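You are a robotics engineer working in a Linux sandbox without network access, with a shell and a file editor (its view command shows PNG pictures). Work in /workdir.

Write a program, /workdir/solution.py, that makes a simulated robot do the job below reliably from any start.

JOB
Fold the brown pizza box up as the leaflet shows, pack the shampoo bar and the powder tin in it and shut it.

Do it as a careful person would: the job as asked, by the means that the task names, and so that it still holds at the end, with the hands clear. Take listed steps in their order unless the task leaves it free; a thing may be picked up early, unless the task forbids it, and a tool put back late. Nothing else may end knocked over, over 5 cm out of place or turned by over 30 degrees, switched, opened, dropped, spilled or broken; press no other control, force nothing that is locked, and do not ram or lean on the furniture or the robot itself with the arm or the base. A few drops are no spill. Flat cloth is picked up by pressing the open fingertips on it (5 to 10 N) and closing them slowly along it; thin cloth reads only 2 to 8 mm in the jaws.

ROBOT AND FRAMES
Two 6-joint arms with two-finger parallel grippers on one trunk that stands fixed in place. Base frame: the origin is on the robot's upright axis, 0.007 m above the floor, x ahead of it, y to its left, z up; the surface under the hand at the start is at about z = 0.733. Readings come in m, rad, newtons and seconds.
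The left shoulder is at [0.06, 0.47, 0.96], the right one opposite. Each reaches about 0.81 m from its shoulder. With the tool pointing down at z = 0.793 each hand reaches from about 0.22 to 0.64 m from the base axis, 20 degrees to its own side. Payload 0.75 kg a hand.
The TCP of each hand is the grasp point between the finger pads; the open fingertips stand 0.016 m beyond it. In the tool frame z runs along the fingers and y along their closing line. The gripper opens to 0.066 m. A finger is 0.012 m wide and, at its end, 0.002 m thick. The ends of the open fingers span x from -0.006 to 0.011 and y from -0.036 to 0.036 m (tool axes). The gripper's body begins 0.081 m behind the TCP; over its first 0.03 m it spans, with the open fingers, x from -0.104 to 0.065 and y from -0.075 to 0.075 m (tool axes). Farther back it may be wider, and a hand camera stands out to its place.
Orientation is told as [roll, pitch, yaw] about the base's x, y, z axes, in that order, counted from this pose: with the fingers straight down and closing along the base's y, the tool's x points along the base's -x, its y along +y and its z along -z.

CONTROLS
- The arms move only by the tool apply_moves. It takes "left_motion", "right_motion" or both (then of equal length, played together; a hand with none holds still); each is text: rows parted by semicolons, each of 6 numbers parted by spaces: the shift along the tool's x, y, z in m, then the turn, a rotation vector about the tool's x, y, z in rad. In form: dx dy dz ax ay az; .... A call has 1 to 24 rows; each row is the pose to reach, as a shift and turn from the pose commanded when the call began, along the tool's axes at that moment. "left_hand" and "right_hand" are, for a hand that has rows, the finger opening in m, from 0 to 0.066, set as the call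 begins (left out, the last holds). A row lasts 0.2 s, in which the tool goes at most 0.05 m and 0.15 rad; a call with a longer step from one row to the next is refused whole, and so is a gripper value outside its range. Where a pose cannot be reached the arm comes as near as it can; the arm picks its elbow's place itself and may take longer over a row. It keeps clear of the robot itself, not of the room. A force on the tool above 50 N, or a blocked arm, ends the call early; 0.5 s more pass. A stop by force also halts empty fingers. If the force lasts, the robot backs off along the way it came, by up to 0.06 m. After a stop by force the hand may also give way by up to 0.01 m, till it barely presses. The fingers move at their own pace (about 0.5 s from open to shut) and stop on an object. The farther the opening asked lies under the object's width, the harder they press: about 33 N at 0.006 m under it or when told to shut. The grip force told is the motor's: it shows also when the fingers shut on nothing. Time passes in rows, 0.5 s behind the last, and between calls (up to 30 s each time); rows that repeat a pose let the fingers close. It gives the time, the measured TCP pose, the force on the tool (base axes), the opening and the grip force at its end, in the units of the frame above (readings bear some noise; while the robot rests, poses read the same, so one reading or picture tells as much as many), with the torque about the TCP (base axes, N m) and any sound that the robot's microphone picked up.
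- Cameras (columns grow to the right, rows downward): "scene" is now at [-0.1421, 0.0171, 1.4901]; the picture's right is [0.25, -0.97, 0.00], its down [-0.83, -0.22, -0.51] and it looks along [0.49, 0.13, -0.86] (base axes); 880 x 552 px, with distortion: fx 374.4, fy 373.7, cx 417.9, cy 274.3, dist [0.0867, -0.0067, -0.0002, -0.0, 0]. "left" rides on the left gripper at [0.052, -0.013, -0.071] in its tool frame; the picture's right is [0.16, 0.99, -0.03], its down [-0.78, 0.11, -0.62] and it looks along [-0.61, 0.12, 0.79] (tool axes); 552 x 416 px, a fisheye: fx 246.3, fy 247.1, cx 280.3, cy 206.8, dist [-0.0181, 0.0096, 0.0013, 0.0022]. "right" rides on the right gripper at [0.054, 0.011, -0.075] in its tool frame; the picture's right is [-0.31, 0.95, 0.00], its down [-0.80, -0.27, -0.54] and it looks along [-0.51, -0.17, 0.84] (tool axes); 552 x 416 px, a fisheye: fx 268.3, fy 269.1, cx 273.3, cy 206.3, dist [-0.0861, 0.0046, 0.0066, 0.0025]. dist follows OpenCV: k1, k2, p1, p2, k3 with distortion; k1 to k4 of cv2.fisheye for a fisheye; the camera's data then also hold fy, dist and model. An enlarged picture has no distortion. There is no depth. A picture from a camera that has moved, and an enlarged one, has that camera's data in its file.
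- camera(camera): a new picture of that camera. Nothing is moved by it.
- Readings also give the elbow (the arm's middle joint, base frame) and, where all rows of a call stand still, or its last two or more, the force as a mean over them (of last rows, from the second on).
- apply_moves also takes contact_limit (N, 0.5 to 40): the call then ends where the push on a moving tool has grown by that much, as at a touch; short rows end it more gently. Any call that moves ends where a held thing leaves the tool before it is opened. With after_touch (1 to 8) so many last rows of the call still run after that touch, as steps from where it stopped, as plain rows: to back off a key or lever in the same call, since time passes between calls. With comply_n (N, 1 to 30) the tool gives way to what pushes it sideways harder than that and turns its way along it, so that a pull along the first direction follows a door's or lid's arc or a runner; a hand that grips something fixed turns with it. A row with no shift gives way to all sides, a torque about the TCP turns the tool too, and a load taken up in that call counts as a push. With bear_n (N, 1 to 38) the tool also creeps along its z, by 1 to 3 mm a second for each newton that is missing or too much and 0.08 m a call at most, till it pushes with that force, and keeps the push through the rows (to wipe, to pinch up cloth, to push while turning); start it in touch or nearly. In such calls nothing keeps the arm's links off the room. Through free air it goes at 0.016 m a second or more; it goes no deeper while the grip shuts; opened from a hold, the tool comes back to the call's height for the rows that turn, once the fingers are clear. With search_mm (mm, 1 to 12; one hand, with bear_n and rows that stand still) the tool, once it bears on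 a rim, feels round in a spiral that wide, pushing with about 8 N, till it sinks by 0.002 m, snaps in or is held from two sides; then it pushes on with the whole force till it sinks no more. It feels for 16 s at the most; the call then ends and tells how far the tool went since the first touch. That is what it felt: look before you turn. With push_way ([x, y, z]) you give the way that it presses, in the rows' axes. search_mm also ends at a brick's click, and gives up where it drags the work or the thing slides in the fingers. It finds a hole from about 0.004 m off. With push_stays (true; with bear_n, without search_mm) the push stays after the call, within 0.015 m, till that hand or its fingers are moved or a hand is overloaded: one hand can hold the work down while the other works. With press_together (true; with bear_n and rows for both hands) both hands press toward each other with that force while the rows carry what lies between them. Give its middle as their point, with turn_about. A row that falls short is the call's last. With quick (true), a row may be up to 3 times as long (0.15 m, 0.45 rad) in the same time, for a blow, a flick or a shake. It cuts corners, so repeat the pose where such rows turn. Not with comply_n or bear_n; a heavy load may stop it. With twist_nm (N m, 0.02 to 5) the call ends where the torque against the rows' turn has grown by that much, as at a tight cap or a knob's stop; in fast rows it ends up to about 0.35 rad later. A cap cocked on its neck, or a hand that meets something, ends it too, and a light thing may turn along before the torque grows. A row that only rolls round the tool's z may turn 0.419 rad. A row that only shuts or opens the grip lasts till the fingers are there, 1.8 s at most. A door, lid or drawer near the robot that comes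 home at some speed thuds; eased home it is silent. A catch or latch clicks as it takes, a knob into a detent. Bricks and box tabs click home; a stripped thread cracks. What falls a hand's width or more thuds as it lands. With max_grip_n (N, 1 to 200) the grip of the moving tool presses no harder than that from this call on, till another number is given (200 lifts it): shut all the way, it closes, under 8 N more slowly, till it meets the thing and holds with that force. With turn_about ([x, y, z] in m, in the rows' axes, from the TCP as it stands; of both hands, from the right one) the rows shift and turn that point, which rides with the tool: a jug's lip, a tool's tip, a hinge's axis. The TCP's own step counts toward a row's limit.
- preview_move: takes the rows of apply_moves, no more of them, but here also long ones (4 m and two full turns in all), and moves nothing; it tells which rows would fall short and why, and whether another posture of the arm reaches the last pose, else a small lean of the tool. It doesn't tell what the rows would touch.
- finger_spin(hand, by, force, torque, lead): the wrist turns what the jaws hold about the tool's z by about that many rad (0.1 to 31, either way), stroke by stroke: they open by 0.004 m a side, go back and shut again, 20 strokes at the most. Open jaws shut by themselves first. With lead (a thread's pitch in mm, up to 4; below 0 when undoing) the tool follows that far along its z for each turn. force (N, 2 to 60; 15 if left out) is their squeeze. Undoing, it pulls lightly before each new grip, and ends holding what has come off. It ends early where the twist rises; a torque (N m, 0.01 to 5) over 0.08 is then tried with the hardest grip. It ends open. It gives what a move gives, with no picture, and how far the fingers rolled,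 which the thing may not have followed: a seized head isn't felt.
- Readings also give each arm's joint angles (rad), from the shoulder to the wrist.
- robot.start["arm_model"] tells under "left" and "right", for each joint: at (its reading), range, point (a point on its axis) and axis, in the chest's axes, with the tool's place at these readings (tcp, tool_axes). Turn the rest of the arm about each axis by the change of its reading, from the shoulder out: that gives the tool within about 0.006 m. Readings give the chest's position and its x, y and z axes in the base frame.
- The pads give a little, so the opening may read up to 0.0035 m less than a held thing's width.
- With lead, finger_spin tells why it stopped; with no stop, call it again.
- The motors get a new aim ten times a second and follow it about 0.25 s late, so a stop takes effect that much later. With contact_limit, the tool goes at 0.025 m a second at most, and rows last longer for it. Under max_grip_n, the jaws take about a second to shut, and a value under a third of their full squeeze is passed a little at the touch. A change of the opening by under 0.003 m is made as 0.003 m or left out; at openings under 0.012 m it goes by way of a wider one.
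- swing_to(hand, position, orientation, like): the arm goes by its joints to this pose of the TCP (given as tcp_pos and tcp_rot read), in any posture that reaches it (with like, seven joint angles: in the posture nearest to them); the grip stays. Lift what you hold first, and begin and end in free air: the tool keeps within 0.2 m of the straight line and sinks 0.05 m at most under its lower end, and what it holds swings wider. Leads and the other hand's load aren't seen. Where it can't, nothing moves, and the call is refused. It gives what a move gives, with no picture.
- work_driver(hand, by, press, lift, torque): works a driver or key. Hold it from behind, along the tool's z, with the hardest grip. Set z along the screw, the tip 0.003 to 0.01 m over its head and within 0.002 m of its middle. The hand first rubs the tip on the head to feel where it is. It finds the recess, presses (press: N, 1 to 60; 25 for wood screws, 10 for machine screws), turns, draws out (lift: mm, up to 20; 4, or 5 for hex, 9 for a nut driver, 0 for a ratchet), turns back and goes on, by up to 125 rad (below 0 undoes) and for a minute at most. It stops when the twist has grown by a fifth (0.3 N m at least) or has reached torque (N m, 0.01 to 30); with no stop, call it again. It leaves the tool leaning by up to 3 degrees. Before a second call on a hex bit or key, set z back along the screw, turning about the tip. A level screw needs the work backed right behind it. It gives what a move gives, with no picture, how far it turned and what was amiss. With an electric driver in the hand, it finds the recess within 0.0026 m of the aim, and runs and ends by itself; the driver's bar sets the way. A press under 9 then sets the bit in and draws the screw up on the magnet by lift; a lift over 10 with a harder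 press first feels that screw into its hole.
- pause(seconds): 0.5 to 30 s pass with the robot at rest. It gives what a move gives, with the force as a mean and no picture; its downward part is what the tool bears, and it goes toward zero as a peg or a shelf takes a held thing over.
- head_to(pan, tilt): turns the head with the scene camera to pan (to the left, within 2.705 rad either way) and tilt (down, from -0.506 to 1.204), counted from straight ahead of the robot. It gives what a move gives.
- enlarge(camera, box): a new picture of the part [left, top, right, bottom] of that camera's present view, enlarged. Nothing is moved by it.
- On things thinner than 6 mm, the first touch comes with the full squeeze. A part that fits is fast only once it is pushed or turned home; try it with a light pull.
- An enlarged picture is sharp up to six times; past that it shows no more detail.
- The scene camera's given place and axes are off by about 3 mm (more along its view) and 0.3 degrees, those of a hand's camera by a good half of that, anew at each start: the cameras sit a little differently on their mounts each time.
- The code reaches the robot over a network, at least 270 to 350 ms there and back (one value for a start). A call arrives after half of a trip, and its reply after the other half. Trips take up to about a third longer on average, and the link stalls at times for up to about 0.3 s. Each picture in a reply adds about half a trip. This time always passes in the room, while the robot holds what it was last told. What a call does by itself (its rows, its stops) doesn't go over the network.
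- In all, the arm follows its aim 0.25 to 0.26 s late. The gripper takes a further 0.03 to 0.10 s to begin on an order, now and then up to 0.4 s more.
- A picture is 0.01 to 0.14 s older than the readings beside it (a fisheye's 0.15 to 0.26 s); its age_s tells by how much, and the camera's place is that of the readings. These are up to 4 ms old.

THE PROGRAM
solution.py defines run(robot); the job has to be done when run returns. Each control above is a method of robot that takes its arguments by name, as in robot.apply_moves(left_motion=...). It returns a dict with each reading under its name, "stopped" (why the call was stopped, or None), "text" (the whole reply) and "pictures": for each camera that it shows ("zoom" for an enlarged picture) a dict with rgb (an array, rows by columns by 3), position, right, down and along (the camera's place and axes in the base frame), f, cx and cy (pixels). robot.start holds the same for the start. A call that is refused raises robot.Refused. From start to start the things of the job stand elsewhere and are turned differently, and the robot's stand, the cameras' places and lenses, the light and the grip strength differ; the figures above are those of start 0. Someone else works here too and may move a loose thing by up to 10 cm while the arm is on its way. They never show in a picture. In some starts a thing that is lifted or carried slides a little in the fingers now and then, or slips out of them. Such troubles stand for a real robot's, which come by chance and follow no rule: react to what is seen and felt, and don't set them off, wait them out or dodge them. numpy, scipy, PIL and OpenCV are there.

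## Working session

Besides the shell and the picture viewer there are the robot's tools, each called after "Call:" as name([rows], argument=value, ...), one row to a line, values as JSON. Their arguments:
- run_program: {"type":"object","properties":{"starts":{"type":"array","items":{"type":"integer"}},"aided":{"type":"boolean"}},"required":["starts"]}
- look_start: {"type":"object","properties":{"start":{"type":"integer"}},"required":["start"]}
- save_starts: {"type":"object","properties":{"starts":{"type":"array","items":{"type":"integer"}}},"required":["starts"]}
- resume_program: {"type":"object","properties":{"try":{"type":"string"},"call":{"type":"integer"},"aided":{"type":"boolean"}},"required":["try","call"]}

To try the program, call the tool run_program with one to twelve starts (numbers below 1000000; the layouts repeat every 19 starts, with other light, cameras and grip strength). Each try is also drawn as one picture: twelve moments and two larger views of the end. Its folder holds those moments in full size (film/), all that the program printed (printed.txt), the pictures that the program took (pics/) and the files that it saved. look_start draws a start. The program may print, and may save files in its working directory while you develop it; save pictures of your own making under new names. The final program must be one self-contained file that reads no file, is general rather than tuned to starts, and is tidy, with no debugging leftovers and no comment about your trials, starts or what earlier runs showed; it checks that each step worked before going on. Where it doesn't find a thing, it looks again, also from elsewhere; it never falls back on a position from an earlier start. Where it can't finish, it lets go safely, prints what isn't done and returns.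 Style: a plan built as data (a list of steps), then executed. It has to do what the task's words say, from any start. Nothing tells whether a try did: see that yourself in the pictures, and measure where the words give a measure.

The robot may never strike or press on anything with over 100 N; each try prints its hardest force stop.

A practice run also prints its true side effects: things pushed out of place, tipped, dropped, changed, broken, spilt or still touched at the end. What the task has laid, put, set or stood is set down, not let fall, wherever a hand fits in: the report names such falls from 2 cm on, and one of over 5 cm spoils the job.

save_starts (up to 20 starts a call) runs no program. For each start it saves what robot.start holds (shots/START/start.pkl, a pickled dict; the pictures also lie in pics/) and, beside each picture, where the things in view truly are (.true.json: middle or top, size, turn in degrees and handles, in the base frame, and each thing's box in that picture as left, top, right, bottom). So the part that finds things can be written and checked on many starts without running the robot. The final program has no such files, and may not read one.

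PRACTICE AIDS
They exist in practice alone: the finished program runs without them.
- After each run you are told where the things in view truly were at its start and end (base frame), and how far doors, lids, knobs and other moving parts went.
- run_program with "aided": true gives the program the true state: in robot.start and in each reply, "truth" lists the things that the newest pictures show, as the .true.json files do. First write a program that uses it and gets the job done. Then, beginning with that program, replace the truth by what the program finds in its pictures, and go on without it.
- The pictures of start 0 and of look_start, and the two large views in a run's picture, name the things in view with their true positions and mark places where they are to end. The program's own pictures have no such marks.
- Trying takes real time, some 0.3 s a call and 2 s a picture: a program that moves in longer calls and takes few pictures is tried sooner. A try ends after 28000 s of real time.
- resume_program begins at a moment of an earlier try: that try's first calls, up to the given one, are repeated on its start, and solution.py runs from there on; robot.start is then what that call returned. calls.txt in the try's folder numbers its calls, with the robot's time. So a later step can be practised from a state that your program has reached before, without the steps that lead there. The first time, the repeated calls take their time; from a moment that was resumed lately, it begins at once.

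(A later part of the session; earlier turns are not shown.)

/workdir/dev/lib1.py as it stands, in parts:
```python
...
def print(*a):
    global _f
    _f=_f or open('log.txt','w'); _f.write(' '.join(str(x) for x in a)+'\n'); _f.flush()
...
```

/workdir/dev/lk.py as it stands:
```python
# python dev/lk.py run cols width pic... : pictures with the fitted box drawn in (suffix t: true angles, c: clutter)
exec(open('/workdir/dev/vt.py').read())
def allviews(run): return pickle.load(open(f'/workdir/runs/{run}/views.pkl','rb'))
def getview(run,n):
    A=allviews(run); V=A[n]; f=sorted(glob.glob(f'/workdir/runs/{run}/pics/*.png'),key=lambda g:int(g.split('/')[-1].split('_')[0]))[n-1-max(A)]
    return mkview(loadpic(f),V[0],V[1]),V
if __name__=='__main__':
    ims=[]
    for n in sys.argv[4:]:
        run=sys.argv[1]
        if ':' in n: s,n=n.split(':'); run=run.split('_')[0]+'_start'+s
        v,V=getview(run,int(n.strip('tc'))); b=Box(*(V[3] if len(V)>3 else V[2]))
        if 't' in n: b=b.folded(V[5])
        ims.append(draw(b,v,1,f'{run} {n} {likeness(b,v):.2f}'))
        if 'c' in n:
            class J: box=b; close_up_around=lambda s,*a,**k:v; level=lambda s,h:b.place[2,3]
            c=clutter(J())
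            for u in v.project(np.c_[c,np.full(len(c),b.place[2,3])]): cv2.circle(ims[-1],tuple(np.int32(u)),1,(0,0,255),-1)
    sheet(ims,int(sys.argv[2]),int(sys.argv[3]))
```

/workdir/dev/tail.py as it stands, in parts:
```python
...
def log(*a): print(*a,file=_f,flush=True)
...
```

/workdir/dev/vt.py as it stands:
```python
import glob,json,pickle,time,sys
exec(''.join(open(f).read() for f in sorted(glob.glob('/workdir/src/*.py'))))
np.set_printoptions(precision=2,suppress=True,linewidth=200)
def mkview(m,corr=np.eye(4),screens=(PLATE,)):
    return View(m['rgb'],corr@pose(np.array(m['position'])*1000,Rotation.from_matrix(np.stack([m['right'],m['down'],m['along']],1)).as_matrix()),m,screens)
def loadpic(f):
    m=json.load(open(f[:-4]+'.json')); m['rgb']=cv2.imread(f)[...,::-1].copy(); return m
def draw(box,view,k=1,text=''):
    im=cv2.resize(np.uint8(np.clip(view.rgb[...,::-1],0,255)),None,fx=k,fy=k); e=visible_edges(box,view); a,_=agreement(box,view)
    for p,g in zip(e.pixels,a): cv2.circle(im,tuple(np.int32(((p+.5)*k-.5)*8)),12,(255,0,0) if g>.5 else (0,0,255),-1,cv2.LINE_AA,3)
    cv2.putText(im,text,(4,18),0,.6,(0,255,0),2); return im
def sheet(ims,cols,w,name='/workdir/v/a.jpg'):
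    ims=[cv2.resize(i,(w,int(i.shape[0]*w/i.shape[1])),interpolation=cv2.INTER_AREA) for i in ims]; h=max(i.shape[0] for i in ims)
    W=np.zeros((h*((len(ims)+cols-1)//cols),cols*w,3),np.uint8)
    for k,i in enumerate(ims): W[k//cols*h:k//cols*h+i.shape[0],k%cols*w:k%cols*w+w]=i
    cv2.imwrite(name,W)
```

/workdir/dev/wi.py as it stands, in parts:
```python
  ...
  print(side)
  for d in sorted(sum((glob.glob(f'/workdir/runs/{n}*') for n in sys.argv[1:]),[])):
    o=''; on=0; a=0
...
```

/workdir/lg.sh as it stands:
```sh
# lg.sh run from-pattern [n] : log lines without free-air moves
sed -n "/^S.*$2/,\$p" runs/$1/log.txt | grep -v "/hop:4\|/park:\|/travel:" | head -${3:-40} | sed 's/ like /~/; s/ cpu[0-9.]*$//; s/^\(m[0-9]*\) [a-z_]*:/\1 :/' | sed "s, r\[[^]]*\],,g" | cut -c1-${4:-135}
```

```bash
cd /workdir && grep -n "^L" runs/077_start8/log.txt | sed -n 8,20p | cut -c1-60; python dev/lk.py 077_start8 2 700 37 38c 45 47; cat src/45_goods_vision.py
```

```text
72:L98 pic32 err[-2.   4.4 -0.5] fs 17/18 like 0.96 cpu0.6
85:L111 pic33 err[-1.7  3.7 -0.8] fs 26/28 like 0.97 cpu0.5
98:L124 pic34 err[-1.9  4.1 -0.4] fs 35/36 like 0.97 cpu0.5
105:L131 pic35 err[-2.1  3.7  0.1] fs 85/88 like 0.95 cpu0.6
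111:L137 pic36 err[-1.9  4.   0.1] fs 60/62 like 0.98 cpu0.6
115:L140 pic37 err[-1.8  4.   0.1]  like 0.98 cpu0.1
116:L142 pic39 err[-1.7  4.   0.1]  like 0.98 cpu0.1
120:L146 pic40 err[-1.8  4.   0.1]  like 0.98 cpu0.1
126:L152 pic41 err[-1.5  4.3 -0.6]  like 0.98 cpu0.1
129:L155 pic42 err[-1.5  4.2 -0.6]  like 0.98 cpu0.1
149:L175 pic43 err[-1.6  3.9 -0.3] ffe -11/-10 fbe -10/-10 f
151:L176 pic44 err[-1.7  3.9 -0.3]  like 0.97 cpu0.1
152:L177 pic45 err[-1.7  3.9 -0.3]  like 0.96 cpu0.1
# ---------------------------------------------------------------------------- seeing the goods
# The finders search a map of the bench that reaches so far (x, y) around a point on the table.

Thing = namedtuple('Thing', 'place size')
GOODS_TOP, TRAY_RIM = 24, 12
TRAY_SIZES = ((174, 212), (100, 124))


def map_of(view, middle, reach, height, grain=1):
    """The logarithm of the colours on a level above the table."""
    return np.log(view.from_above(middle + height * Z, reach, grain).rgb + 15)


def find_bar(view, middle, reach):
    """The bar lies where both its top and its bottom fall within the green silhouette."""
    silhouettes = []
    for height in (GOODS_TOP, 6):
        red, green, blue = cv2.split(blurred(map_of(view, middle, reach, height), 1))
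        tint = green - np.maximum(red, blue)
        plain, strongest = np.percentile(tint, 75), blurred(tint, 3)
        cells = np.argwhere(tint > max(0.1, (plain + strongest.max()) / 2))
        peak = np.unravel_index(strongest.argmax(), tint.shape)
        cells = cells[np.linalg.norm(cells - peak, axis=1) < 105]
        if len(cells) < 300:
            return None
        silhouettes.append(cv2.convexHull(np.float32(cells - reach)))
    area, footprint = cv2.intersectConvexConvex(*silhouettes)
    if area < 2000:
        return None
    centre, (length, width), angle = cv2.minAreaRect(footprint)
    if length < width:
        length, width, angle = width, length, angle + 90
    if 56 < length < 88 and 36 < width < 61:
        return Thing(pose(middle + (*centre, 0), turn(angle * Z)), np.array([length, width]) + 3)
    return None


def find_tin(view, middle, reach):
    """The tin is the most perfect circle of about its size."""
    along_x, along_y = np.gradient(blurred(map_of(view, middle, reach, GOODS_TOP).mean(axis=2), 0.7))
    slope = along_x + 1j * along_y
    trend = slope ** 2 / (np.abs(slope) ** 2 + 0.012 ** 2)
    spokes = np.add.outer(np.arange(-32, 33), 1j * np.arange(-32, 33))
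    trials = []
    for radius in np.arange(19, 31):
        ring = np.clip(1.3 - np.abs(np.abs(spokes) - radius), 0, 1)
        stencil = ring * np.exp(-2j * np.angle(spokes)) / ring.sum()
        _, roundness, _, (y, x) = cv2.minMaxLoc(fftconvolve(trend, stencil, mode='same').real)
        trials.append((roundness, x - reach[0], y - reach[1], 0))
    roundness, *offset = max(trials)
    return Thing(pose(middle + offset), np.array([59, 59])) if roundness > 0.62 else None


def outlines(box, view, middle, reach, height, grain):
    """Points of all long, sharp edges but the box's and the robot's, as if at one height."""
    light = map_of(view, middle, reach, height, grain).mean(axis=2)
    sharp = np.abs(blurred(light, 0.8) - blurred(light, 1.8)) > 0.02
    cells = np.argwhere(sharp)
    points = middle + np.insert(cells * grain - reach, 2, height, axis=1)
    card = cKDTree(view.onto_level(box.outline(), middle[2] + height))
    foreign = ((card.query(points)[0] > 14) & np.isinf(box.first_hit(view.eye, points))
               & view.shows(points - 14 * X))
    sharp[tuple(cells.T)] = foreign
    _, labels, stats, _ = cv2.connectedComponentsWithStats(
        cv2.morphologyEx(np.uint8(sharp), cv2.MORPH_CLOSE, np.ones((3, 3))))
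    return points[foreign & (stats[labels[tuple(cells.T)], cv2.CC_STAT_AREA] > 120)]


def find_tray(points, middle):
    """The rectangle of a tray's size around a place that takes in most of the outline points."""
    trials, marks = [], np.arange(-180, 181, 2)
    gaps = marks - marks[:, None]
    for angle in range(0, 180, 2):
        local = (points - middle) @ turn(angle * Z)
        pairs = []
        for axis, (least, most) in enumerate(TRAY_SIZES):
            across = local[np.abs(local[:, 1 - axis]) < 60, axis]
            counts = np.sqrt(np.sum(np.abs(across - marks[:, None]) < 3, axis=1))
            fits = (least <= gaps) & (gaps <= most) & (marks > 20) & (marks[:, None] < -20)
            _, count, _, ends = cv2.minMaxLoc((counts + counts[:, None]) * fits)
            pairs.append((count, marks[list(ends)].mean(), np.ptp(marks[list(ends)])))
        counts, centre, size = np.transpose(pairs)
        trials.append((counts.sum(), Thing(pose(middle, turn(angle * Z)) @ pose((*centre, 0)), size)))
    return max(trials, key=lambda trial: trial[0])[1]
```

View /workdir/v/a.jpg

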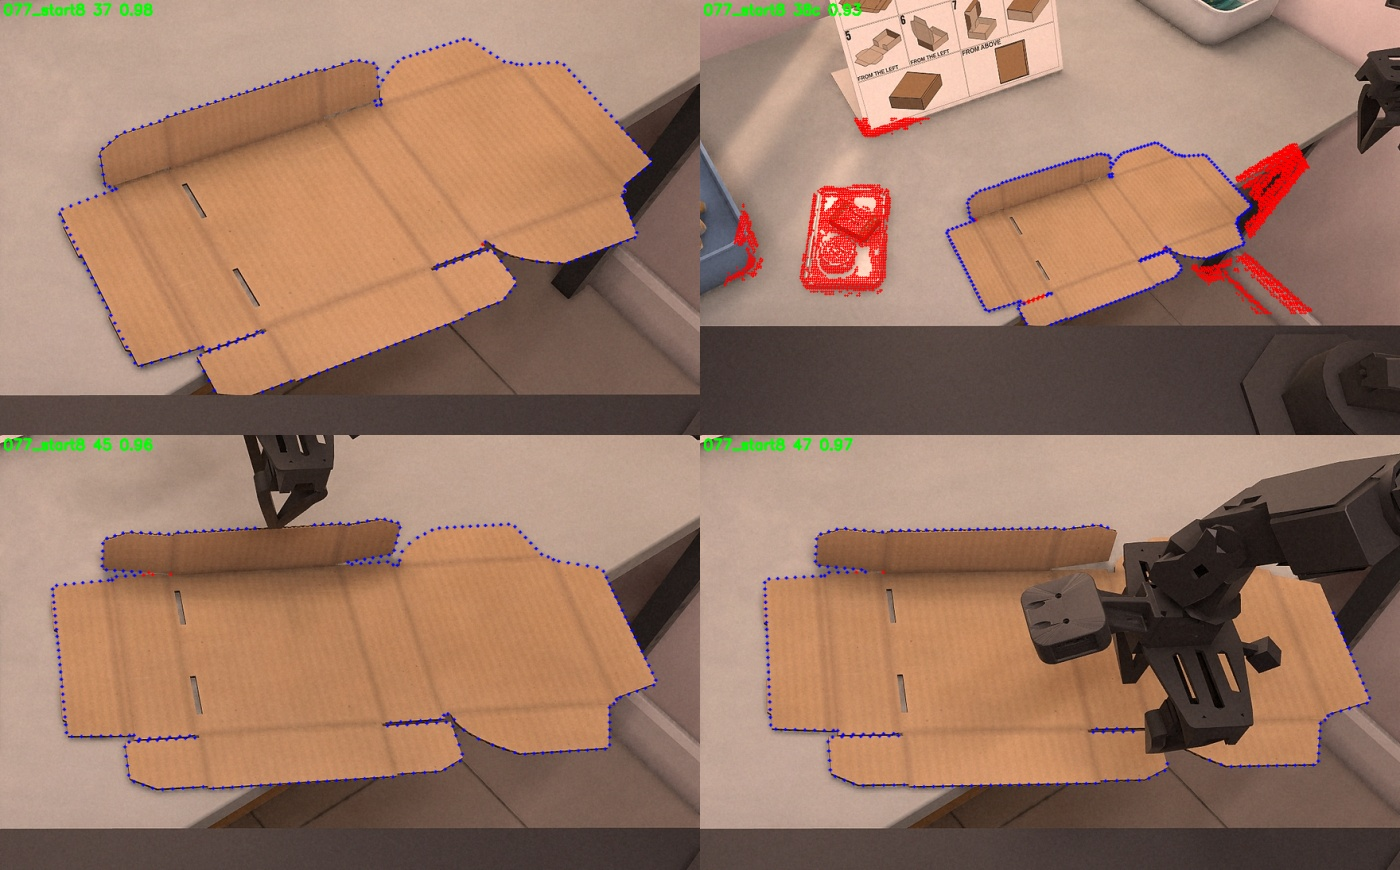

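```bash
cd /workdir && sh lg.sh 077_start1 "crease the lid" 48 150 | grep -v "slide_box"; cat src/70_pack.py
```

```text
S598 t1232 crease the lid | [ 369. -215.  747.] -176.0 top=92 fs=89 ns=89 ffe=90 nfe=90 fbe=82 nbe=82 fw=89 roll=90 bw=24 lid=9 fwi=91 nwi=86 flap=60
L599 pic136 err[ 1.8  2.  -0.3] ~0.88
m600 :9/brace:3 l [0.2 66.5 75.3] e[0.2 0.5 -0.7] w65.9 F[-6 9 3]
m601 :9/brace:3 l [0.3 67.4 75.1] e[0.3 1.4 -0.9] w65.9 F[-3 7 2]
L602 pic137 err[ 1.9  2.3 -0.2] ~0.88
m603 :9/brace:3 l [0.2 64.8 52.7] e[0.2 -1.2 1.7] w65.9 F[-5 8 5]
m604 :9/brace:3 l [-2.6 64 52.3] e[-2.6 -2 1.3] w65.9 F[4 -5 19]
m605 :11/behind_lid:4 r [-42.8 -316.8 246.8] e[-2.8 3.2 -3.2] w64.0 F[-4 5 -1] nbe=82
m606 :11/behind_lid:8 r [-0.3 -201.6 65.7] e[-0.3 4.9 1 ] w60.0 F[4 -2 -5]
m607 :11/behind_lid:9 r [-0 -201.1 64.8] e[-0 5.4 0.1] w60.0 F[-5 2 3]
L608 pic138 err[ 1.8  3.  -0.2] ~0.89
m609 :13 r [-1.1 1.7 97.1] e[-1.1 -4.1 0.2] w60.0 F[-5 -4 2] bw=90 lid=59 box[369 -214 748 -176]
m610 :14 r [-1.5 -132.9 134.5] e[-1.5 -1.7 0.6] w60.0 F[-5 2 2] bw=48 lid=28
L611 pic139 err[ 2.   2.4 -0.2] lid 31/28~0.74
S611 t1270 shut the lid | [ 369. -214.  748.] -176.0 top=91 fs=89 ns=89 ffe=90 nfe=90 fbe=82 nbe=82 fw=89 roll=90 bw=48 lid=28 fwi=91 nwi=86 flap=60
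m613 :20/settle:4 r [-1.3 -146.1 62.4] e[-1.3 0.1 0.7] w60.0 F[-5 0 3]
L614 pic140 err[ 2.2 -4.  -0.5] ~0.67
m615 :22 r [1.5 -57.4 57.9] e[1.5 -0.9 4.1] w60.2 F[-1 -1 -1] fbe=90 nbe=90 bw=90 lid=52
m616 :23 l [-3.8 67.7 51.8] e[-3.5 -3.6 0.8] w65.9 F[3 -6 -4]
m617 :24 l [4.6 81.5 55.5] e[4.6 1.5 -2.5] w65.9 F[6 -7 -6]
m618 :26 l [2.3 121.4 122 ] e[2.3 1.4 -3 ] w65.9 F[1 0 -3]
L619 pic141 err[ 1.1  2.5 -0.4] lid 51/53 flap 64/60~0.89
m620 :32 l [-1.3 72.8 121.7] e[-1.3 -0.5 -0.6] w65.9 F[-5 9 2]
m621 :33 l [-4.6 52.3 89 ] e[-4.6 -3.2 -0.8] w65.9 F[-6 12 4] bw=88 lid=57 flap=108
m622 :34 l [-0.4 59.7 56.3] e[-0.4 -1.7 -0.4] w65.9 F[1 0 3] r [1.6 -56.8 50.9] e[1.6 -3.6 2.5] w59.5 F[0 -7 -2] bw=90 lid=72 flap=115
m623 :36 l [3.5 89.6 67.3] e[3.5 -0.4 -0.7] w65.9 F[4 -9 -5] flap=95 box[367 -211 747 -177]
m624 :37 r [1.3 -55.8 51.3] e[1.3 -2.7 2.9] w60.0 F[1 0 -1]
m625 :38 l [5.5 125.2 84.5] e[5.5 0.2 -0.5] w65.9 F[5 -8 -5]
L626 pic142 err[1.6 2.  0.2] flap 97/95~0.85
m628 :3/hop:5 l [2.1 49.3 91.7] e[2.1 -0.7 -0.3] w65.9 F[-6 9 2] lid=74
m629 :4 l [1.1 40.6 87.7] e[1.1 -11.4 33.7] w65.9 F[-2 2 15]
m630 :19/ease_off:2 r [2.1 -59.6 54.2] e[0.4 -3.8 1.5] w60.0 F[-1 0 -4]
m631 :19/open_wide:1 r [2.1 -59.1 54.4] e[0.4 -3.3 1.7] w65.9 F[0 0 -3]
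m632 :19/draw_back:1 r [2.1 -81 123.2] e[0.2 -2.9 0.7] w65.9 F[-2 0 -4]
m633 :19/rise:1 r [1.4 -81.3 200 ] e[-0.4 -3.2 0 ] w65.9 F[0 1 -4]
m634 :19/unwind:8 r [-87.1 -284.5 273 ] e[-2 0.1 0.1] w65.9 F[0 1 -2]
m635 :19/settle:4 r [-86.5 -285.2 268.4] e[-1.4 -0.6 -4.5] w65.9 F[-5 -1 -3]
m636 :19/ease_off:2 l [0.8 40.7 87.8] e[-0.3 0.1 -2.9] w65.9 F[4 -8 6]
m637 :19/open_wide:1 l [0.8 40.7 87.8] e[-0.3 0.1 -2.9] w65.9 F[3 -8 5]
m638 :19/draw_back:1 l [2.4 94.1 106 ] e[1.8 11.1 -36.1] w65.9 F[5 -9 -4] flap=93
m639 :19/rise:1 l [5 98.4 206 ] e[2.6 4.2 6 ] w65.9 F[-1 0 -5]
m640 :19/unwind:8 l [-26.6 716.4 270.1] e[1.7 2.6 -2.9] w65.9 F[-5 -1 -4] bw=89
m641 :19/settle:4 l [-25.8 716.8 268.6] e[2.6 3 -4.3] w65.9 F[-5 0 -4]
L643 pic143 err[1.8 2.3 0.3] lid 75/76 bw 89/89 flap 95/93~0.87
m645 :3/hop:5 l [2 56.5 81.3] e[2 6.5 -10.7] w65.9 F[-5 10 4]
m646 :4 l [4.5 46.3 80.6] e[4.5 -5.7 26.6] w65.9 F[-7 16 20] box[370 -223 747 -176]
m647 :19/settle:4 r [-84.6 -285.1 273 ] e[0.6 -0.2 0.1] w65.9 F[-4 0 -4] fwi=89
m648 :19/ease_off:2 l [4.6 46 80.6] e[0.1 -0.3 -3 ] w65.9 F[-5 8 10]
# -------------------------------------------------------------------------------------- packing
# A grasp is the hand's pose in a good's axes; a slot is a good's x and y in the box's axes.

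Kind = namedtuple('Kind', 'finder turns slots')
GOODS = {
    'bar': Kind(find_bar, (0, 180), list(itertools.product((-25, 25), (12, -6, -24)))),
    'tin': Kind(find_tin, range(0, 360, 15), list(itertools.product((-33, 33), (22, 5, -15, -34))))}
ROOM_INSIDE = ((-72, -73), (72, 62))
CARRYING = 70


def rim(thing, height):
    """Points round a thing at some height; one as wide as it is long is round."""
    ring = np.stack([cos(np.arange(0, 360, 3)), sin(np.arange(0, 360, 3))], axis=1)
    if thing.size[0] > thing.size[1]:
        ring /= np.abs(ring).max(axis=1, keepdims=True)
    return carry(thing.place, np.insert(ring * thing.size / 2, 2, height, axis=1))


def find_goods(job):
    """Looks for both goods all over the bench, then closely where each seems to be."""
    job.goods = {}
    for y in (150, -150):
        middle, reach = np.array([440, y, job.level(0)]), np.array([250, 330])
        view = job.close_up_around(middle, reach)
        for name, kind in GOODS.items():
            rough = None if name in job.goods else kind.finder(view, middle, reach)
            if rough is not None:
                close = kind.finder(job.close_up(rim(rough, 0)), rough.place[:3, 3], (70, 70))
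                job.goods.update({} if close is None else {name: close})
        if len(job.goods) == len(GOODS):
            return


def obstacles(job, name):
    """Points on top of what may be in the hand's way: box, tray, goods, clutter and robot."""
    middle, reach = job.goods[name].place[:3, 3], np.array([195, 195])
    view = job.close_up_around(middle, reach)
    points = outlines(job.box, view, middle, reach, TRAY_RIM, 1.5)
    tray = find_tray(points, middle)
    beyond = (np.abs(carry(inverse(tray.place), points)[:, :2]) > tray.size / 2 + 20).any(axis=1)
    plate = PLATE[1][1, 0] * (1, 0, 1) + np.mgrid[-75:16:30, -200:201:20, 15:16].reshape(3, -1).T
    return np.vstack([job.box.outline(), rim(tray, TRAY_RIM), plate + middle * Y,
                      *(points[beyond][::12] + height * Z for height in (35, 70)),
                      *(rim(good, GOODS_TOP) for other, good in job.goods.items() if other != name)])


def free_slots(job, name):
    others = [rim(good, 0) for other, good in job.goods.items() if other != name]
    return [slot for slot in GOODS[name].slots if all(
        np.linalg.norm(points - carry(job.box.place, (*slot, 0)), axis=1).min() > 28
        for points in others)]


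def plan_carry(job, name):
    """The hand, and its poses at the good and in the box, that leave most room all the way."""
    good, turns, points = job.goods[name], GOODS[name].turns, obstacles(job, name)
    slots = [job.box.at((*slot, 0), turn(90 * Z)) for slot in free_slots(job, name)]
    tilts = [swung((0, 2.8 * angle, 0), angle * X) for angle in (-11, 11)]
    low, high = hand_blocks(min(good.size[1] + 10, WIDE_OPEN))

    def ease(arm, place):
        """1 where joints and hand have all the room they need, 0 where either has none."""
        room = min(1, arm.leeway(place) / 0.2)
        if room < 0:
            return -np.inf
        local = carry(inverse(place), points)[:, None]
        return min(room, np.maximum(low - local, local - high).max(axis=2).min() / 5)

    def failures(place):
        return sum(np.abs(difference(place, tried)).max() < 8 for tried in job.picks)

    def best(arm, places):
        rated = [(ease(arm, place) - 3 * abs(place[2, 1]) - failures(place) / 2, place)
                 for place in places]
        return sorted(rated, key=lambda entry: -entry[0])[:12]

    plans = []
    for arm, lean, height in itertools.product(job.arms, (0, 14, -14, 25, -25, 35, -35), (9, 16)):
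        grasps = [pose(height * Z, leaning(angle, lean)) for angle in turns]
        picks = best(arm, [good.place @ grasp @ tilt
                           for grasp in grasps for tilt in (np.eye(4), *tilts)])
        puts = best(arm, [slot @ grasp for grasp in grasps for slot in slots if picks[0][0] > -5])
        for (at_pick, pick), (at_put, put) in itertools.product(picks, puts):
            effort = (abs(turn_of(put @ inverse(pick))[2]) + 3 * abs(lean)) / 900 + height / 12
            plans.append((min(at_pick, at_put) - effort, arm, pick, put))
    for merit, arm, pick, put in sorted(plans, key=lambda plan: -plan[0]):
        ends = [job.lifted(place, CARRYING) for place in (pick, put)]
        if merit > -5 and min(map(arm.leeway, subdivided([ends], 30, 5)[0])) > 0.03:
            job.picks.append(pick)
            return arm, inverse(good.place) @ pick, inverse(job.box.place) @ put
    raise Trouble(f'neither hand can carry the {name} to the box')


def set_down(job, arm, place):
    arm.move(job.lifted(place, CARRYING), stride=15)
    arm.move(shifted(place, 8 * Z), place, stride=12, rows=3)
    arm.move(push=-2 * Z, rows=2)
    arm.move(grip=arm.opening + 9, push=NO_PUSH, rows=3)
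    arm.move(job.lifted(arm.aim), stride=15)


def pack(job, name):
    """Takes a good from wherever it lies and sets it down in the box."""
    clear_view(job)
    job.look()
    find_goods(job)
    if name not in job.goods:
        job.turn_head()
        raise Trouble(f'the {name} is not in sight')
    arm, grasp, put = plan_carry(job, name)
    good = job.goods[name]
    arm.hop(job.lifted(good.place @ grasp, CARRYING), job.level(230), good.size[1] + 14)
    seen = GOODS[name].finder(job.hand_view(arm), good.place[:3, 3], (70, 70))
    if seen is None or np.linalg.norm(seen.place[:3, 3] - good.place[:3, 3]) > 15:
        raise Trouble(f'the {name} is no longer where it was')
    pick = min((seen.place @ swung((0, 0, 0), angle * Z) @ grasp for angle in (0, 180)),
               key=lambda place: np.linalg.norm(difference(arm.aim, place)[3:]))
    arm.move(job.lifted(pick, CARRYING), shifted(pick, 20 * Z), pick, stride=12)
    arm.move(grip=0, squeeze=15, rows=6)
    if abs(arm.opening - seen.size[1]) > 14:
        raise Trouble(f'the {name} is not between the fingers')
    width, home = arm.opening, pick
    try:
        arm.move(job.lifted(pick, CARRYING), job.lifted(job.box.place @ put, CARRYING), stride=20)
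        put = job.look().place @ put
        home = put if arm.leeway(put) > 0 else pick
    finally:
        if arm.opening > width - 12:
            set_down(job, arm, home)


def packed(name):
    """A check that a good lies in the box, clear of the lid's way and leaving room for the next."""
    def check(job):
        clear_view(job)
        job.look()
        find_goods(job)
        if name not in job.goods:
            return False
        outline = carry(inverse(job.box.place), rim(job.goods[name], 0))[:, :2]
        return (np.clip(outline, *ROOM_INSIDE) == outline).all() and bool(free_slots(job, 'tin'))
    return check
```

```bash
cd /workdir && cat > dev/sh.py <<'E'
# python dev/sh.py NNN... : lid shutting: swing/flap after each stage
import sys,re,glob
for d in sorted(sum((glob.glob(f'/workdir/runs/{n}*') for n in sys.argv[1:]),[])):
    o=''; on=0; A=dict(bw=0,lid=0,flap=0,nwi=0,fwi=0)
    for l in open(d+'/log.txt'):
        for k,v in re.findall(r'\b(bw|lid|flap|nwi|fwi)=(-?\d+)',l): A[k]=int(v)
        if l[0]=='S':
            on='shut the lid' in l
            if on: o+=f" w{A['nwi']},{A['fwi']}:"
        if not on: continue
        m=re.match(r'm\d+ (tuck_flap|press_lid|let_go):(\d+)(\S*) (.)',l)
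        s=f" {A['bw']+A['lid']}/{A['flap']}"
        if m and m[1]=='let_go':
            if not o.endswith('!'): o+=' !'
        elif m and not m[3] and not o.endswith(s): o+=' P'*(m[1][0]=='p')+s
        if l[0]=='L': o+=' L'
    if o: print(d.split('/')[-1].replace('_start',':'),o[:330])
E
python dev/sh.py 067 068 077; sh lg.sh 077_start12 "pack the bar" 8 150; ls runs/077_start12/pics | tail -60 | head -30 | grep png | tr '\n' ' '
```

```text
067:0  w85,86: L L L
067:10  w87,88: L L L
067:16  w85,86: L L L L L L L L L L L
067:17  w84,88: L L L
067:18  w86,87: L L L
067:28  w86,88: L !
067:3  w81,89: L L L !
067:5  w84,87: L L L
068:2  w94,90: L 148/60 L 148/60 148/104 168/108 168/94 170/92 L P 180/88 P 182/86 L L L 182/83 L 182/83 L P 182/83 L L L 182/83 L 182/83 L 182/83 L 182/83 L P 182/83 L
077:1  w86,91: L 142/60 L 142/60 145/108 162/115 162/95 L P 164/95 ! L P 165/89 ! L P 165/89 !
077:16  w87,89: L 150/60 L 150/60 150/104 166/110 166/96 168/92 L 168/92 L 168/92 176/89 L P 178/89 P 181/85 L
077:2  w86,89: L 148/59 L 148/59 148/105 166/109 166/97 168/92 L 168/92 L 168/92 176/89 L P 178/89 P 180/86 L
077:3  w88,91: L 150/59 L 148/59 151/101 164/116 164/94 165/89 L 165/89 L 165/89 ! L P 165/89 P 126/89 L L L L 153/63 L 153/63 154/98 167/108 167/92 L P 179/88 P 182/84 L
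077:6  w89,90: L 148/60 L 148/60 148/107 166/112 166/97 168/92 L 168/92 L 168/92 176/89 L 176/89 L 176/89 L 176/89 ! L
077:7  w91,91: L 150/60 146/60 L 146/60 150/98 168/103 169/92 L P 179/87 P 182/85 L
S597 t1258 pack the bar | [ 330. -119.  738.] 178.0 top=95 fs=90 ns=90 ffe=90 nfe=90 fbe=83 nbe=83 fw=89 roll=90 bw=25 fwi=91 nwi=89 flap=60
L598 pic127 err[ 3.4  0.4 -0.4] ~0.71
m604 :19/settle:4 r [-20 -381.9 284.8] e[-2.3 -1.5 -1.3] w34.2 F[-6 -1 -4]
m605 :19/settle:4 l [-56.1 617.3 281.5] e[2.7 -1.4 -4.5] w65.7 F[-5 0 -3]
L606 pic132 err[ 4.1 -2.8 -0.4] ~0.69
L610 pic136 err[ 4.1 -2.9 -0.4] ~0.68
m616 :19/settle:4 r [-17.5 -376.3 285.4] e[0.7 0.9 -0.6] w34.2 F[-5 -1 -4]
m617 :19/settle:4 l [-59.4 622 285.1] e[0.7 0.1 -0.9] w65.7 F[-5 0 -5]
680_zoom.png 681_zoom.png 683_scene.png 686_zoom.png 687_zoom.png 688_zoom.png 689_zoom.png 690_zoom.png 691_zoom.png 692_zoom.png 693_zoom.png 695_scene.png 698_zoom.png 699_zoom.png 700_zoom.png 
```

```bash
cd /workdir && for s in 16 2 6 3; do sed -n '/^S.*shut the lid/,$p' runs/077_start$s/log.txt | grep "^L" | cut -c1-100; echo; done; grep "^L\|^S" runs/077_start12/log.txt | sed -n '/fold the near wing/,/pack the bar/p' | cut -c1-110
```

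```text
L630 pic140 err[5.3 4.9 0.7]  like 0.84 cpu0.9
L635 pic141 err[ 5.   5.1 -0.2] lid 61/59 flap 60/60 like 0.87 cpu1.4
L642 pic142 err[4.3 4.7 0.5] flap 76/92 like 0.86 cpu1.1
L645 pic143 err[4.1 5.1 0.5] lid 80/82 flap 79/92 like 0.76 cpu1.6
L652 pic144 err[ 4.7  4.6 -0.2] flap 76/88 like 0.79 cpu0.9
L666 pic145 err[4.9 1.1 0.7] lid 92/95 bw 89/88 flap 67/85 like 0.88 cpu1.0

L658 pic144 err[-1.1  3.1  0.2]  like 0.90 cpu0.5
L663 pic145 err[-1.4  3.8  0.3] lid 61/58 flap 59/59 like 0.89 cpu0.9
L670 pic146 err[-0.7  2.9  0.2] flap 76/92 like 0.86 cpu1.1
L673 pic147 err[-0.7  3.2  0.3] lid 80/82 flap 82/92 like 0.83 cpu1.9
L680 pic148 err[-0.9  3.7 -0.1] flap 77/88 like 0.81 cpu1.3
L694 pic149 err[-0.8 -1.1 -0.2] lid 92/94 bw 89/88 flap 67/85 like 0.86 cpu2.4

L621 pic141 err[ 1.1 -3.8 -0.1]  like 0.87 cpu0.9
L626 pic142 err[ 0.2 -0.6 -0.8] lid 59/56 flap 61/60 like 0.87 cpu1.7
L633 pic143 err[ 0.9 -0.7 -0.5] flap 76/92 like 0.86 cpu1.1
L636 pic144 err[ 0.9 -0.6 -0.5] lid 72/83 flap 74/92 like 0.71 cpu1.6
L643 pic145 err[ 0.5 -1.1 -0.1] flap 70/88 like 0.90 cpu1.2
L646 pic146 err[ 0.6 -1.  -0.1] lid 81/91 flap 78/88 like 0.74 cpu1.7
L653 pic147 err[ 1.3 -0.8 -0.7] flap 74/88 like 0.85 cpu1.2
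L668 pic148 err[ 1.4 -0.7 -0.7] lid 93/91 bw 85/87 flap 70/88 like 0.95 cpu1.1

L664 pic152 err[-0.3  1.7  0.1]  like 0.89 cpu0.7
L669 pic153 err[-0.7  2.4  0. ] lid 61/58 flap 59/58 like 0.87 cpu0.9
L676 pic154 err[ 1.5  2.9 -0. ] flap 70/89 like 0.82 cpu1.1
L679 pic155 err[-0.2  4.5 -0.3] lid 83/79 flap 68/89 like 0.82 cpu1.3
L696 pic156 err[-0.7  4.6 -0.1] lid 83/79 bw 82/86 flap 90/89 like 0.86 cpu2.0
L708 pic157 err[-0.6  1.4  0.1] lid 46/44 bw 45/47 flap 65/63 like 0.86 cpu2.2
L710 pic158 err[-0.5  0.8  0.2] lid 46/44 bw 46/47 flap 65/63 like 0.87 cpu2.2
L713 pic159 err[-0.5  0.7  0.1]  like 0.88 cpu0.4
L718 pic160 err[-0.7  0.8  0.2]  like 0.89 cpu0.4
L723 pic161 err[-0.4  1.   0.2] lid 67/67 flap 64/63 like 0.86 cpu1.4
L730 pic162 err[-0.5  0.4  0.7] flap 94/92 like 0.85 cpu0.9
L744 pic163 err[-0.5  0.4  0.7] lid 96/95 bw 87/88 flap 67/84 like 0.88 cpu2.5

S442 t901 fold the near wing | [ 369. -171.  737.] -178.0 top=90 fs=90 ns=90 ffe=90 nfe=90 fbe=85 nbe=85 fw=89
L443 pic87 err[2.5 0.7 0.4]  like 0.91 cpu0.5
L445 pic89 err[2.5 0.8 0.4]  like 0.91 cpu0.4
L448 pic90 err[2.5 0.8 0.4]  like 0.91 cpu0.4
L454 pic91 err[ 3.2  0.4 -0.4]  like 0.90 cpu0.4
L457 pic92 err[ 3.2  0.4 -0.5]  like 0.90 cpu0.5
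L463 pic93 err[ 2.5  0.9 -0.5]  like 0.89 cpu0.4
L471 pic94 err[ 3.1  0.3 -0.3] nwi 60/60 like 0.88 cpu0.9
S471 t968 crease the near wing | [379. -97. 737.] -176.0 top=95 fs=90 ns=90 ffe=90 nfe=90 fbe=85 nbe=85 fw=90 
L472 pic95 err[ 3.1  0.3 -0.2]  like 0.88 cpu0.5
L475 pic96 err[ 3.1  0.2 -0.2]  like 0.88 cpu0.4
L488 pic99 err[2.7 0.8 0.2] nwi 79/79 like 0.96 cpu3.3
L489 pic100 err[2.7 0.6 0.3]  like 0.95 cpu0.4
L496 pic101 err[ 3.  0. -0.]  like 0.95 cpu0.4
L498 pic103 err[ 3.  0. -0.]  like 0.95 cpu0.5
L501 pic104 err[ 3.  -0.  -0.1]  like 0.94 cpu0.4
L507 pic105 err[ 3.1  0.5 -0. ]  like 0.95 cpu0.4
L510 pic106 err[ 3.2  0.5 -0. ]  like 0.95 cpu0.5
L516 pic107 err[2.4 0.1 0.1]  like 0.96 cpu0.4
L527 pic108 err[ 2.9  0.  -0.3] nwi 90/89 like 0.94 cpu1.0
S527 t1099 fold the far wing | [383. -97. 738.] -174.0 top=95 fs=90 ns=90 ffe=90 nfe=90 fbe=81 nbe=81 fw=90 ro
L534 pic109 err[2.6 0.6 0.1]  like 0.92 cpu0.4
L536 pic111 err[2.6 0.6 0. ]  like 0.92 cpu0.4
L539 pic112 err[2.5 0.6 0. ]  like 0.91 cpu0.4
L545 pic113 err[ 2.4  0.9 -0.1]  like 0.95 cpu0.4
L548 pic114 err[ 2.4  0.9 -0.1]  like 0.95 cpu0.4
L554 pic115 err[2.7 0.6 0.1]  like 0.94 cpu0.4
L562 pic116 err[2.4 1.  0.2] fwi 59/61 like 0.93 cpu0.9
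S562 t1181 crease the far wing | [ 369. -115.  737.] -177.0 top=95 fs=90 ns=90 ffe=90 nfe=90 fbe=83 nbe=83 fw=
L563 pic117 err[2.4 1.  0.2]  like 0.93 cpu0.4
L566 pic118 err[2.5 1.1 0.2]  like 0.93 cpu0.4
L575 pic119 err[2.2 0.  0.1] fwi 89/91 like 0.93 cpu0.9
S575 t1214 fold the flap | [ 369. -114.  737.] -177.0 top=95 fs=90 ns=90 ffe=90 nfe=90 fbe=84 nbe=84 fw=90 rol
L576 pic120 err[2.2 0.1 0. ]  like 0.93 cpu0.5
L579 pic121 err[ 2.1  0.2 -0. ]  like 0.93 cpu0.4
L587 pic122 err[ 2.7  0.2 -0.1] flap 57/60 like 0.92 cpu0.8
S587 t1242 see that the front wall holds | [ 368. -114.  738.] -177.0 top=95 fs=90 ns=90 ffe=90 nfe=90 fbe=84 
L588 pic123 err[ 2.7  0.2 -0.2]  like 0.92 cpu0.4
L597 pic126 err[ 3.5  0.4 -0.4] fw 102/89 roll 92/90 like 0.71 cpu4.4
S597 t1258 pack the bar | [ 330. -119.  738.] 178.0 top=95 fs=90 ns=90 ffe=90 nfe=90 fbe=83 nbe=83 fw=89 roll=
```

```bash
cd /workdir && sed -n '/^S.*see that the front/,/^S.*pack the bar/p' runs/077_start12/log.txt | sed "s, r\[[^]]*\],,g" | cut -c1-150; grep -h "unpin\|clear_view\|slide_box:4\|slide_box:2" runs/077_start*/log.txt | grep "box\[" | sed "s, r\[[^]]*\],,g" | cut -c1-130 | head -20;  python dev/lk.py 077_start12 3 600 123 128 129 16:142 16:144 6:145
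```

```text
S587 t1242 see that the front wall holds | [ 368. -114.  738.] -177.0 top=95 fs=90 ns=90 ffe=90 nfe=90 fbe=84 nbe=84 fw=89 roll=90 bw=18 fwi=91 nwi=89
L588 pic123 err[ 2.7  0.2 -0.2]  like 0.92 cpu0.4
m589 clear_view:2/unpin:2 l [-0.6 62.7 50.5] e[-1.2 -4 -0.5] w65.7 F[0 -1 -4] box[367 -114 738 -177]
m590 clear_view:2/unpin:3 l [-1.3 62.5 80.2] e[-2 -4.3 0.2] w65.7 F[3 -5 -5]
m591 clear_view:4/travel:17 l [-1.2 64.1 230 ] e[-1.8 -2.7 0 ] w65.7 F[0 0 -4] bw=28
m592 clear_view:5/park:2 l [-38.6 618.3 283.3] e[1.5 -0.3 -2.7] w65.7 F[-4 -1 -3] bw=25 box[330 -119 738 178]
m593 clear_view:4/travel:17 r [-2.8 -242.1 230.1] e[-3.9 -0.7 0.1] w34.2 F[-1 0 -4]
m594 clear_view:5/park:2 r [-91.5 -381.1 288.9] e[-1.8 -0.9 2.9] w34.2 F[6 0 3]
L597 pic126 err[ 3.5  0.4 -0.4] fw 102/89 roll 92/90 like 0.71 cpu4.4
S597 t1258 pack the bar | [ 330. -119.  738.] 178.0 top=95 fs=90 ns=90 ffe=90 nfe=90 fbe=83 nbe=83 fw=89 roll=90 bw=25 fwi=91 nwi=89 flap=60
m417 lock_front:35/unpin:2 l [-51.7 56.6 52 ] e[0.3 -1.4 5 ] w0.0 F[0 4 -2] bw=0 top=95 box[372 -208 747 173]
m589 clear_view:2/unpin:2 l [-0.6 62.7 50.5] e[-1.2 -4 -0.5] w65.7 F[0 -1 -4] box[367 -114 738 -177]
m592 clear_view:5/park:2 l [-38.6 618.3 283.3] e[1.5 -0.3 -2.7] w65.7 F[-4 -1 -3] bw=25 box[330 -119 738 178]
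m76 tow_blank:25/unpin:2 r [99.5 -132.5 3.3] e[2.5 1.5 3.3] w0.0 F[1 0 -4] box[370 -132 751 174]
m435 lock_front:35/unpin:2 l [-57.3 57.4 46.1] e[-5.3 -0.6 -0.9] w0.0 F[0 0 -4] top=88 box[374 -170 751 179]
m447 lock_front:35/unpin:2 l [-54.8 56.4 42.9] e[-2.8 -1.6 -4.1] w0.0 F[0 -1 -4] top=93 box[378 -167 741 180]
m525 <lambda>:0/slide_box:4 l [-0.7 72.1 51.9] e[0.7 1.7 0.9] w66.0 F[0 0 -4] box[383 -51 741 -174]
m593 clear_view:2/unpin:2 l [-0.1 67.9 51.1] e[-1.3 -0.4 0.1] w65.6 F[1 0 -4] box[355 -156 735 177]
m524 <lambda>:0/slide_box:4 l [-28.5 31.1 51.2] e[-3.9 0.3 0.2] w66.0 F[-1 0 -4] box[401 -4 746 -176]
m424 lock_front:35/unpin:2 l [-54.2 57.5 44.7] e[-2.2 -0.5 -2.3] w0.0 F[-1 0 -4] top=95 box[376 -169 741 -178]
m549 clear_view:2/unpin:2 l [-3.7 65.3 52.1] e[-2.1 -1.2 1.1] w66.0 F[0 -1 -4] nbe=83 lid=4 box[369 -37 740 -177]
m671 <lambda>:0/slide_box:4 l [-4.4 62.5 54.1] e[-1.6 -1.5 3.1] w66.0 F[-1 0 -2] box[379 -50 737 -177]
m733 clear_view:2/unpin:2 l [-4.5 61.1 52.4] e[-2.2 -1.7 1.4] w66.0 F[-1 0 -4] box[366 -50 737 -177]
m75 tow_blank:25/unpin:3 r [95.1 -129 77.4] e[-1.9 5 -2.6] w0.0 F[0 0 -3] box[394 -213 743 -155]
m448 lock_front:35/unpin:2 l [-56.4 57.3 47.8] e[-4.4 -0.7 0.8] w0.0 F[0 -4 -3] top=95 box[385 -168 745 -176]
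m563 <lambda>:0/slide_box:4 l [10.7 49.4 51.8] e[-4.5 -0.8 0.8] w66.1 F[0 -2 -3] box[357 -34 744 -177]
```

View /workdir/v/a.jpg

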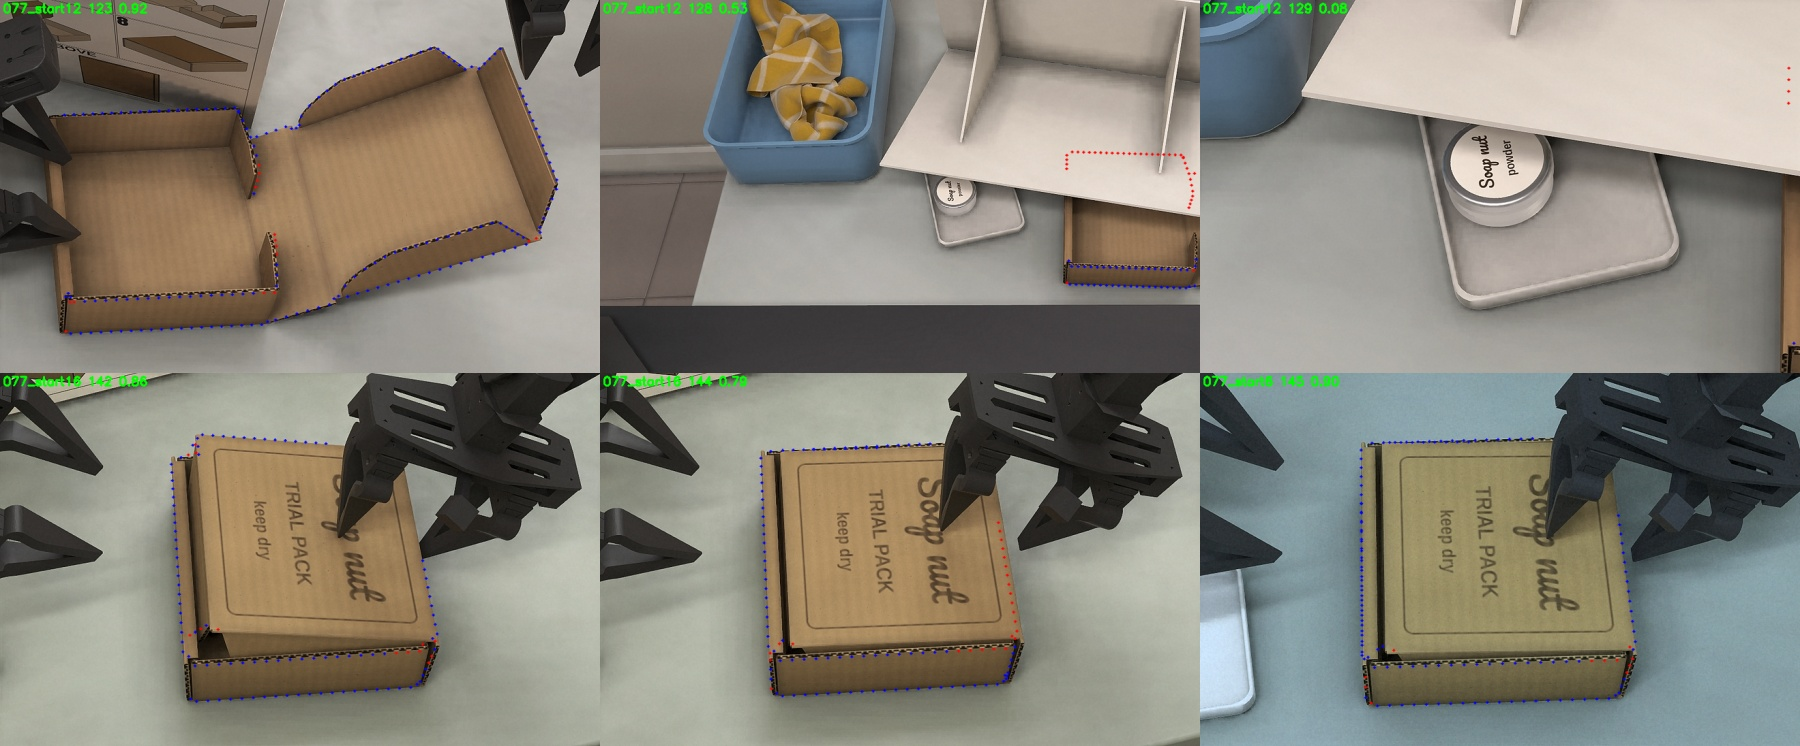

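```bash
cd /workdir && ls runs/077_start12 runs/077_start12/film | grep -v pics | tr '\n' ' '; grep -n "^ *59[0-9]\|^ *60[0-2]" runs/077_start12/calls.txt | cut -c1-260;  python dev/lk.py 077_start12 3 600 110 112 118 121 124 125
```

```text
runs/077_start12: calls.txt film film.png log.txt printed.txt solution.py state.pkl views.pkl  runs/077_start12/film: 00_0s.png 01_53s.png 02_110s.png 03_176s.png 04_285s.png 05_443s.png 06_679s.png 07_838s.png 08_1008s.png 09_1255s.png 10_1296s.png 11_1343s.png 590:590 1247.2 s apply_moves
591:591 1249.3 s apply_moves
592:592 1254.6 s apply_moves
593:593 1255.9 s apply_moves
594:594 1258.0 s apply_moves
595:595 1258.4 s enlarge
596:596 1261.0 s camera
597:597 1262.1 s enlarge
598:598 1264.5 s enlarge
599:599 1265.8 s enlarge
600:600 1266.6 s enlarge
601:601 1267.2 s enlarge
602:602 1269.1 s head_to
```

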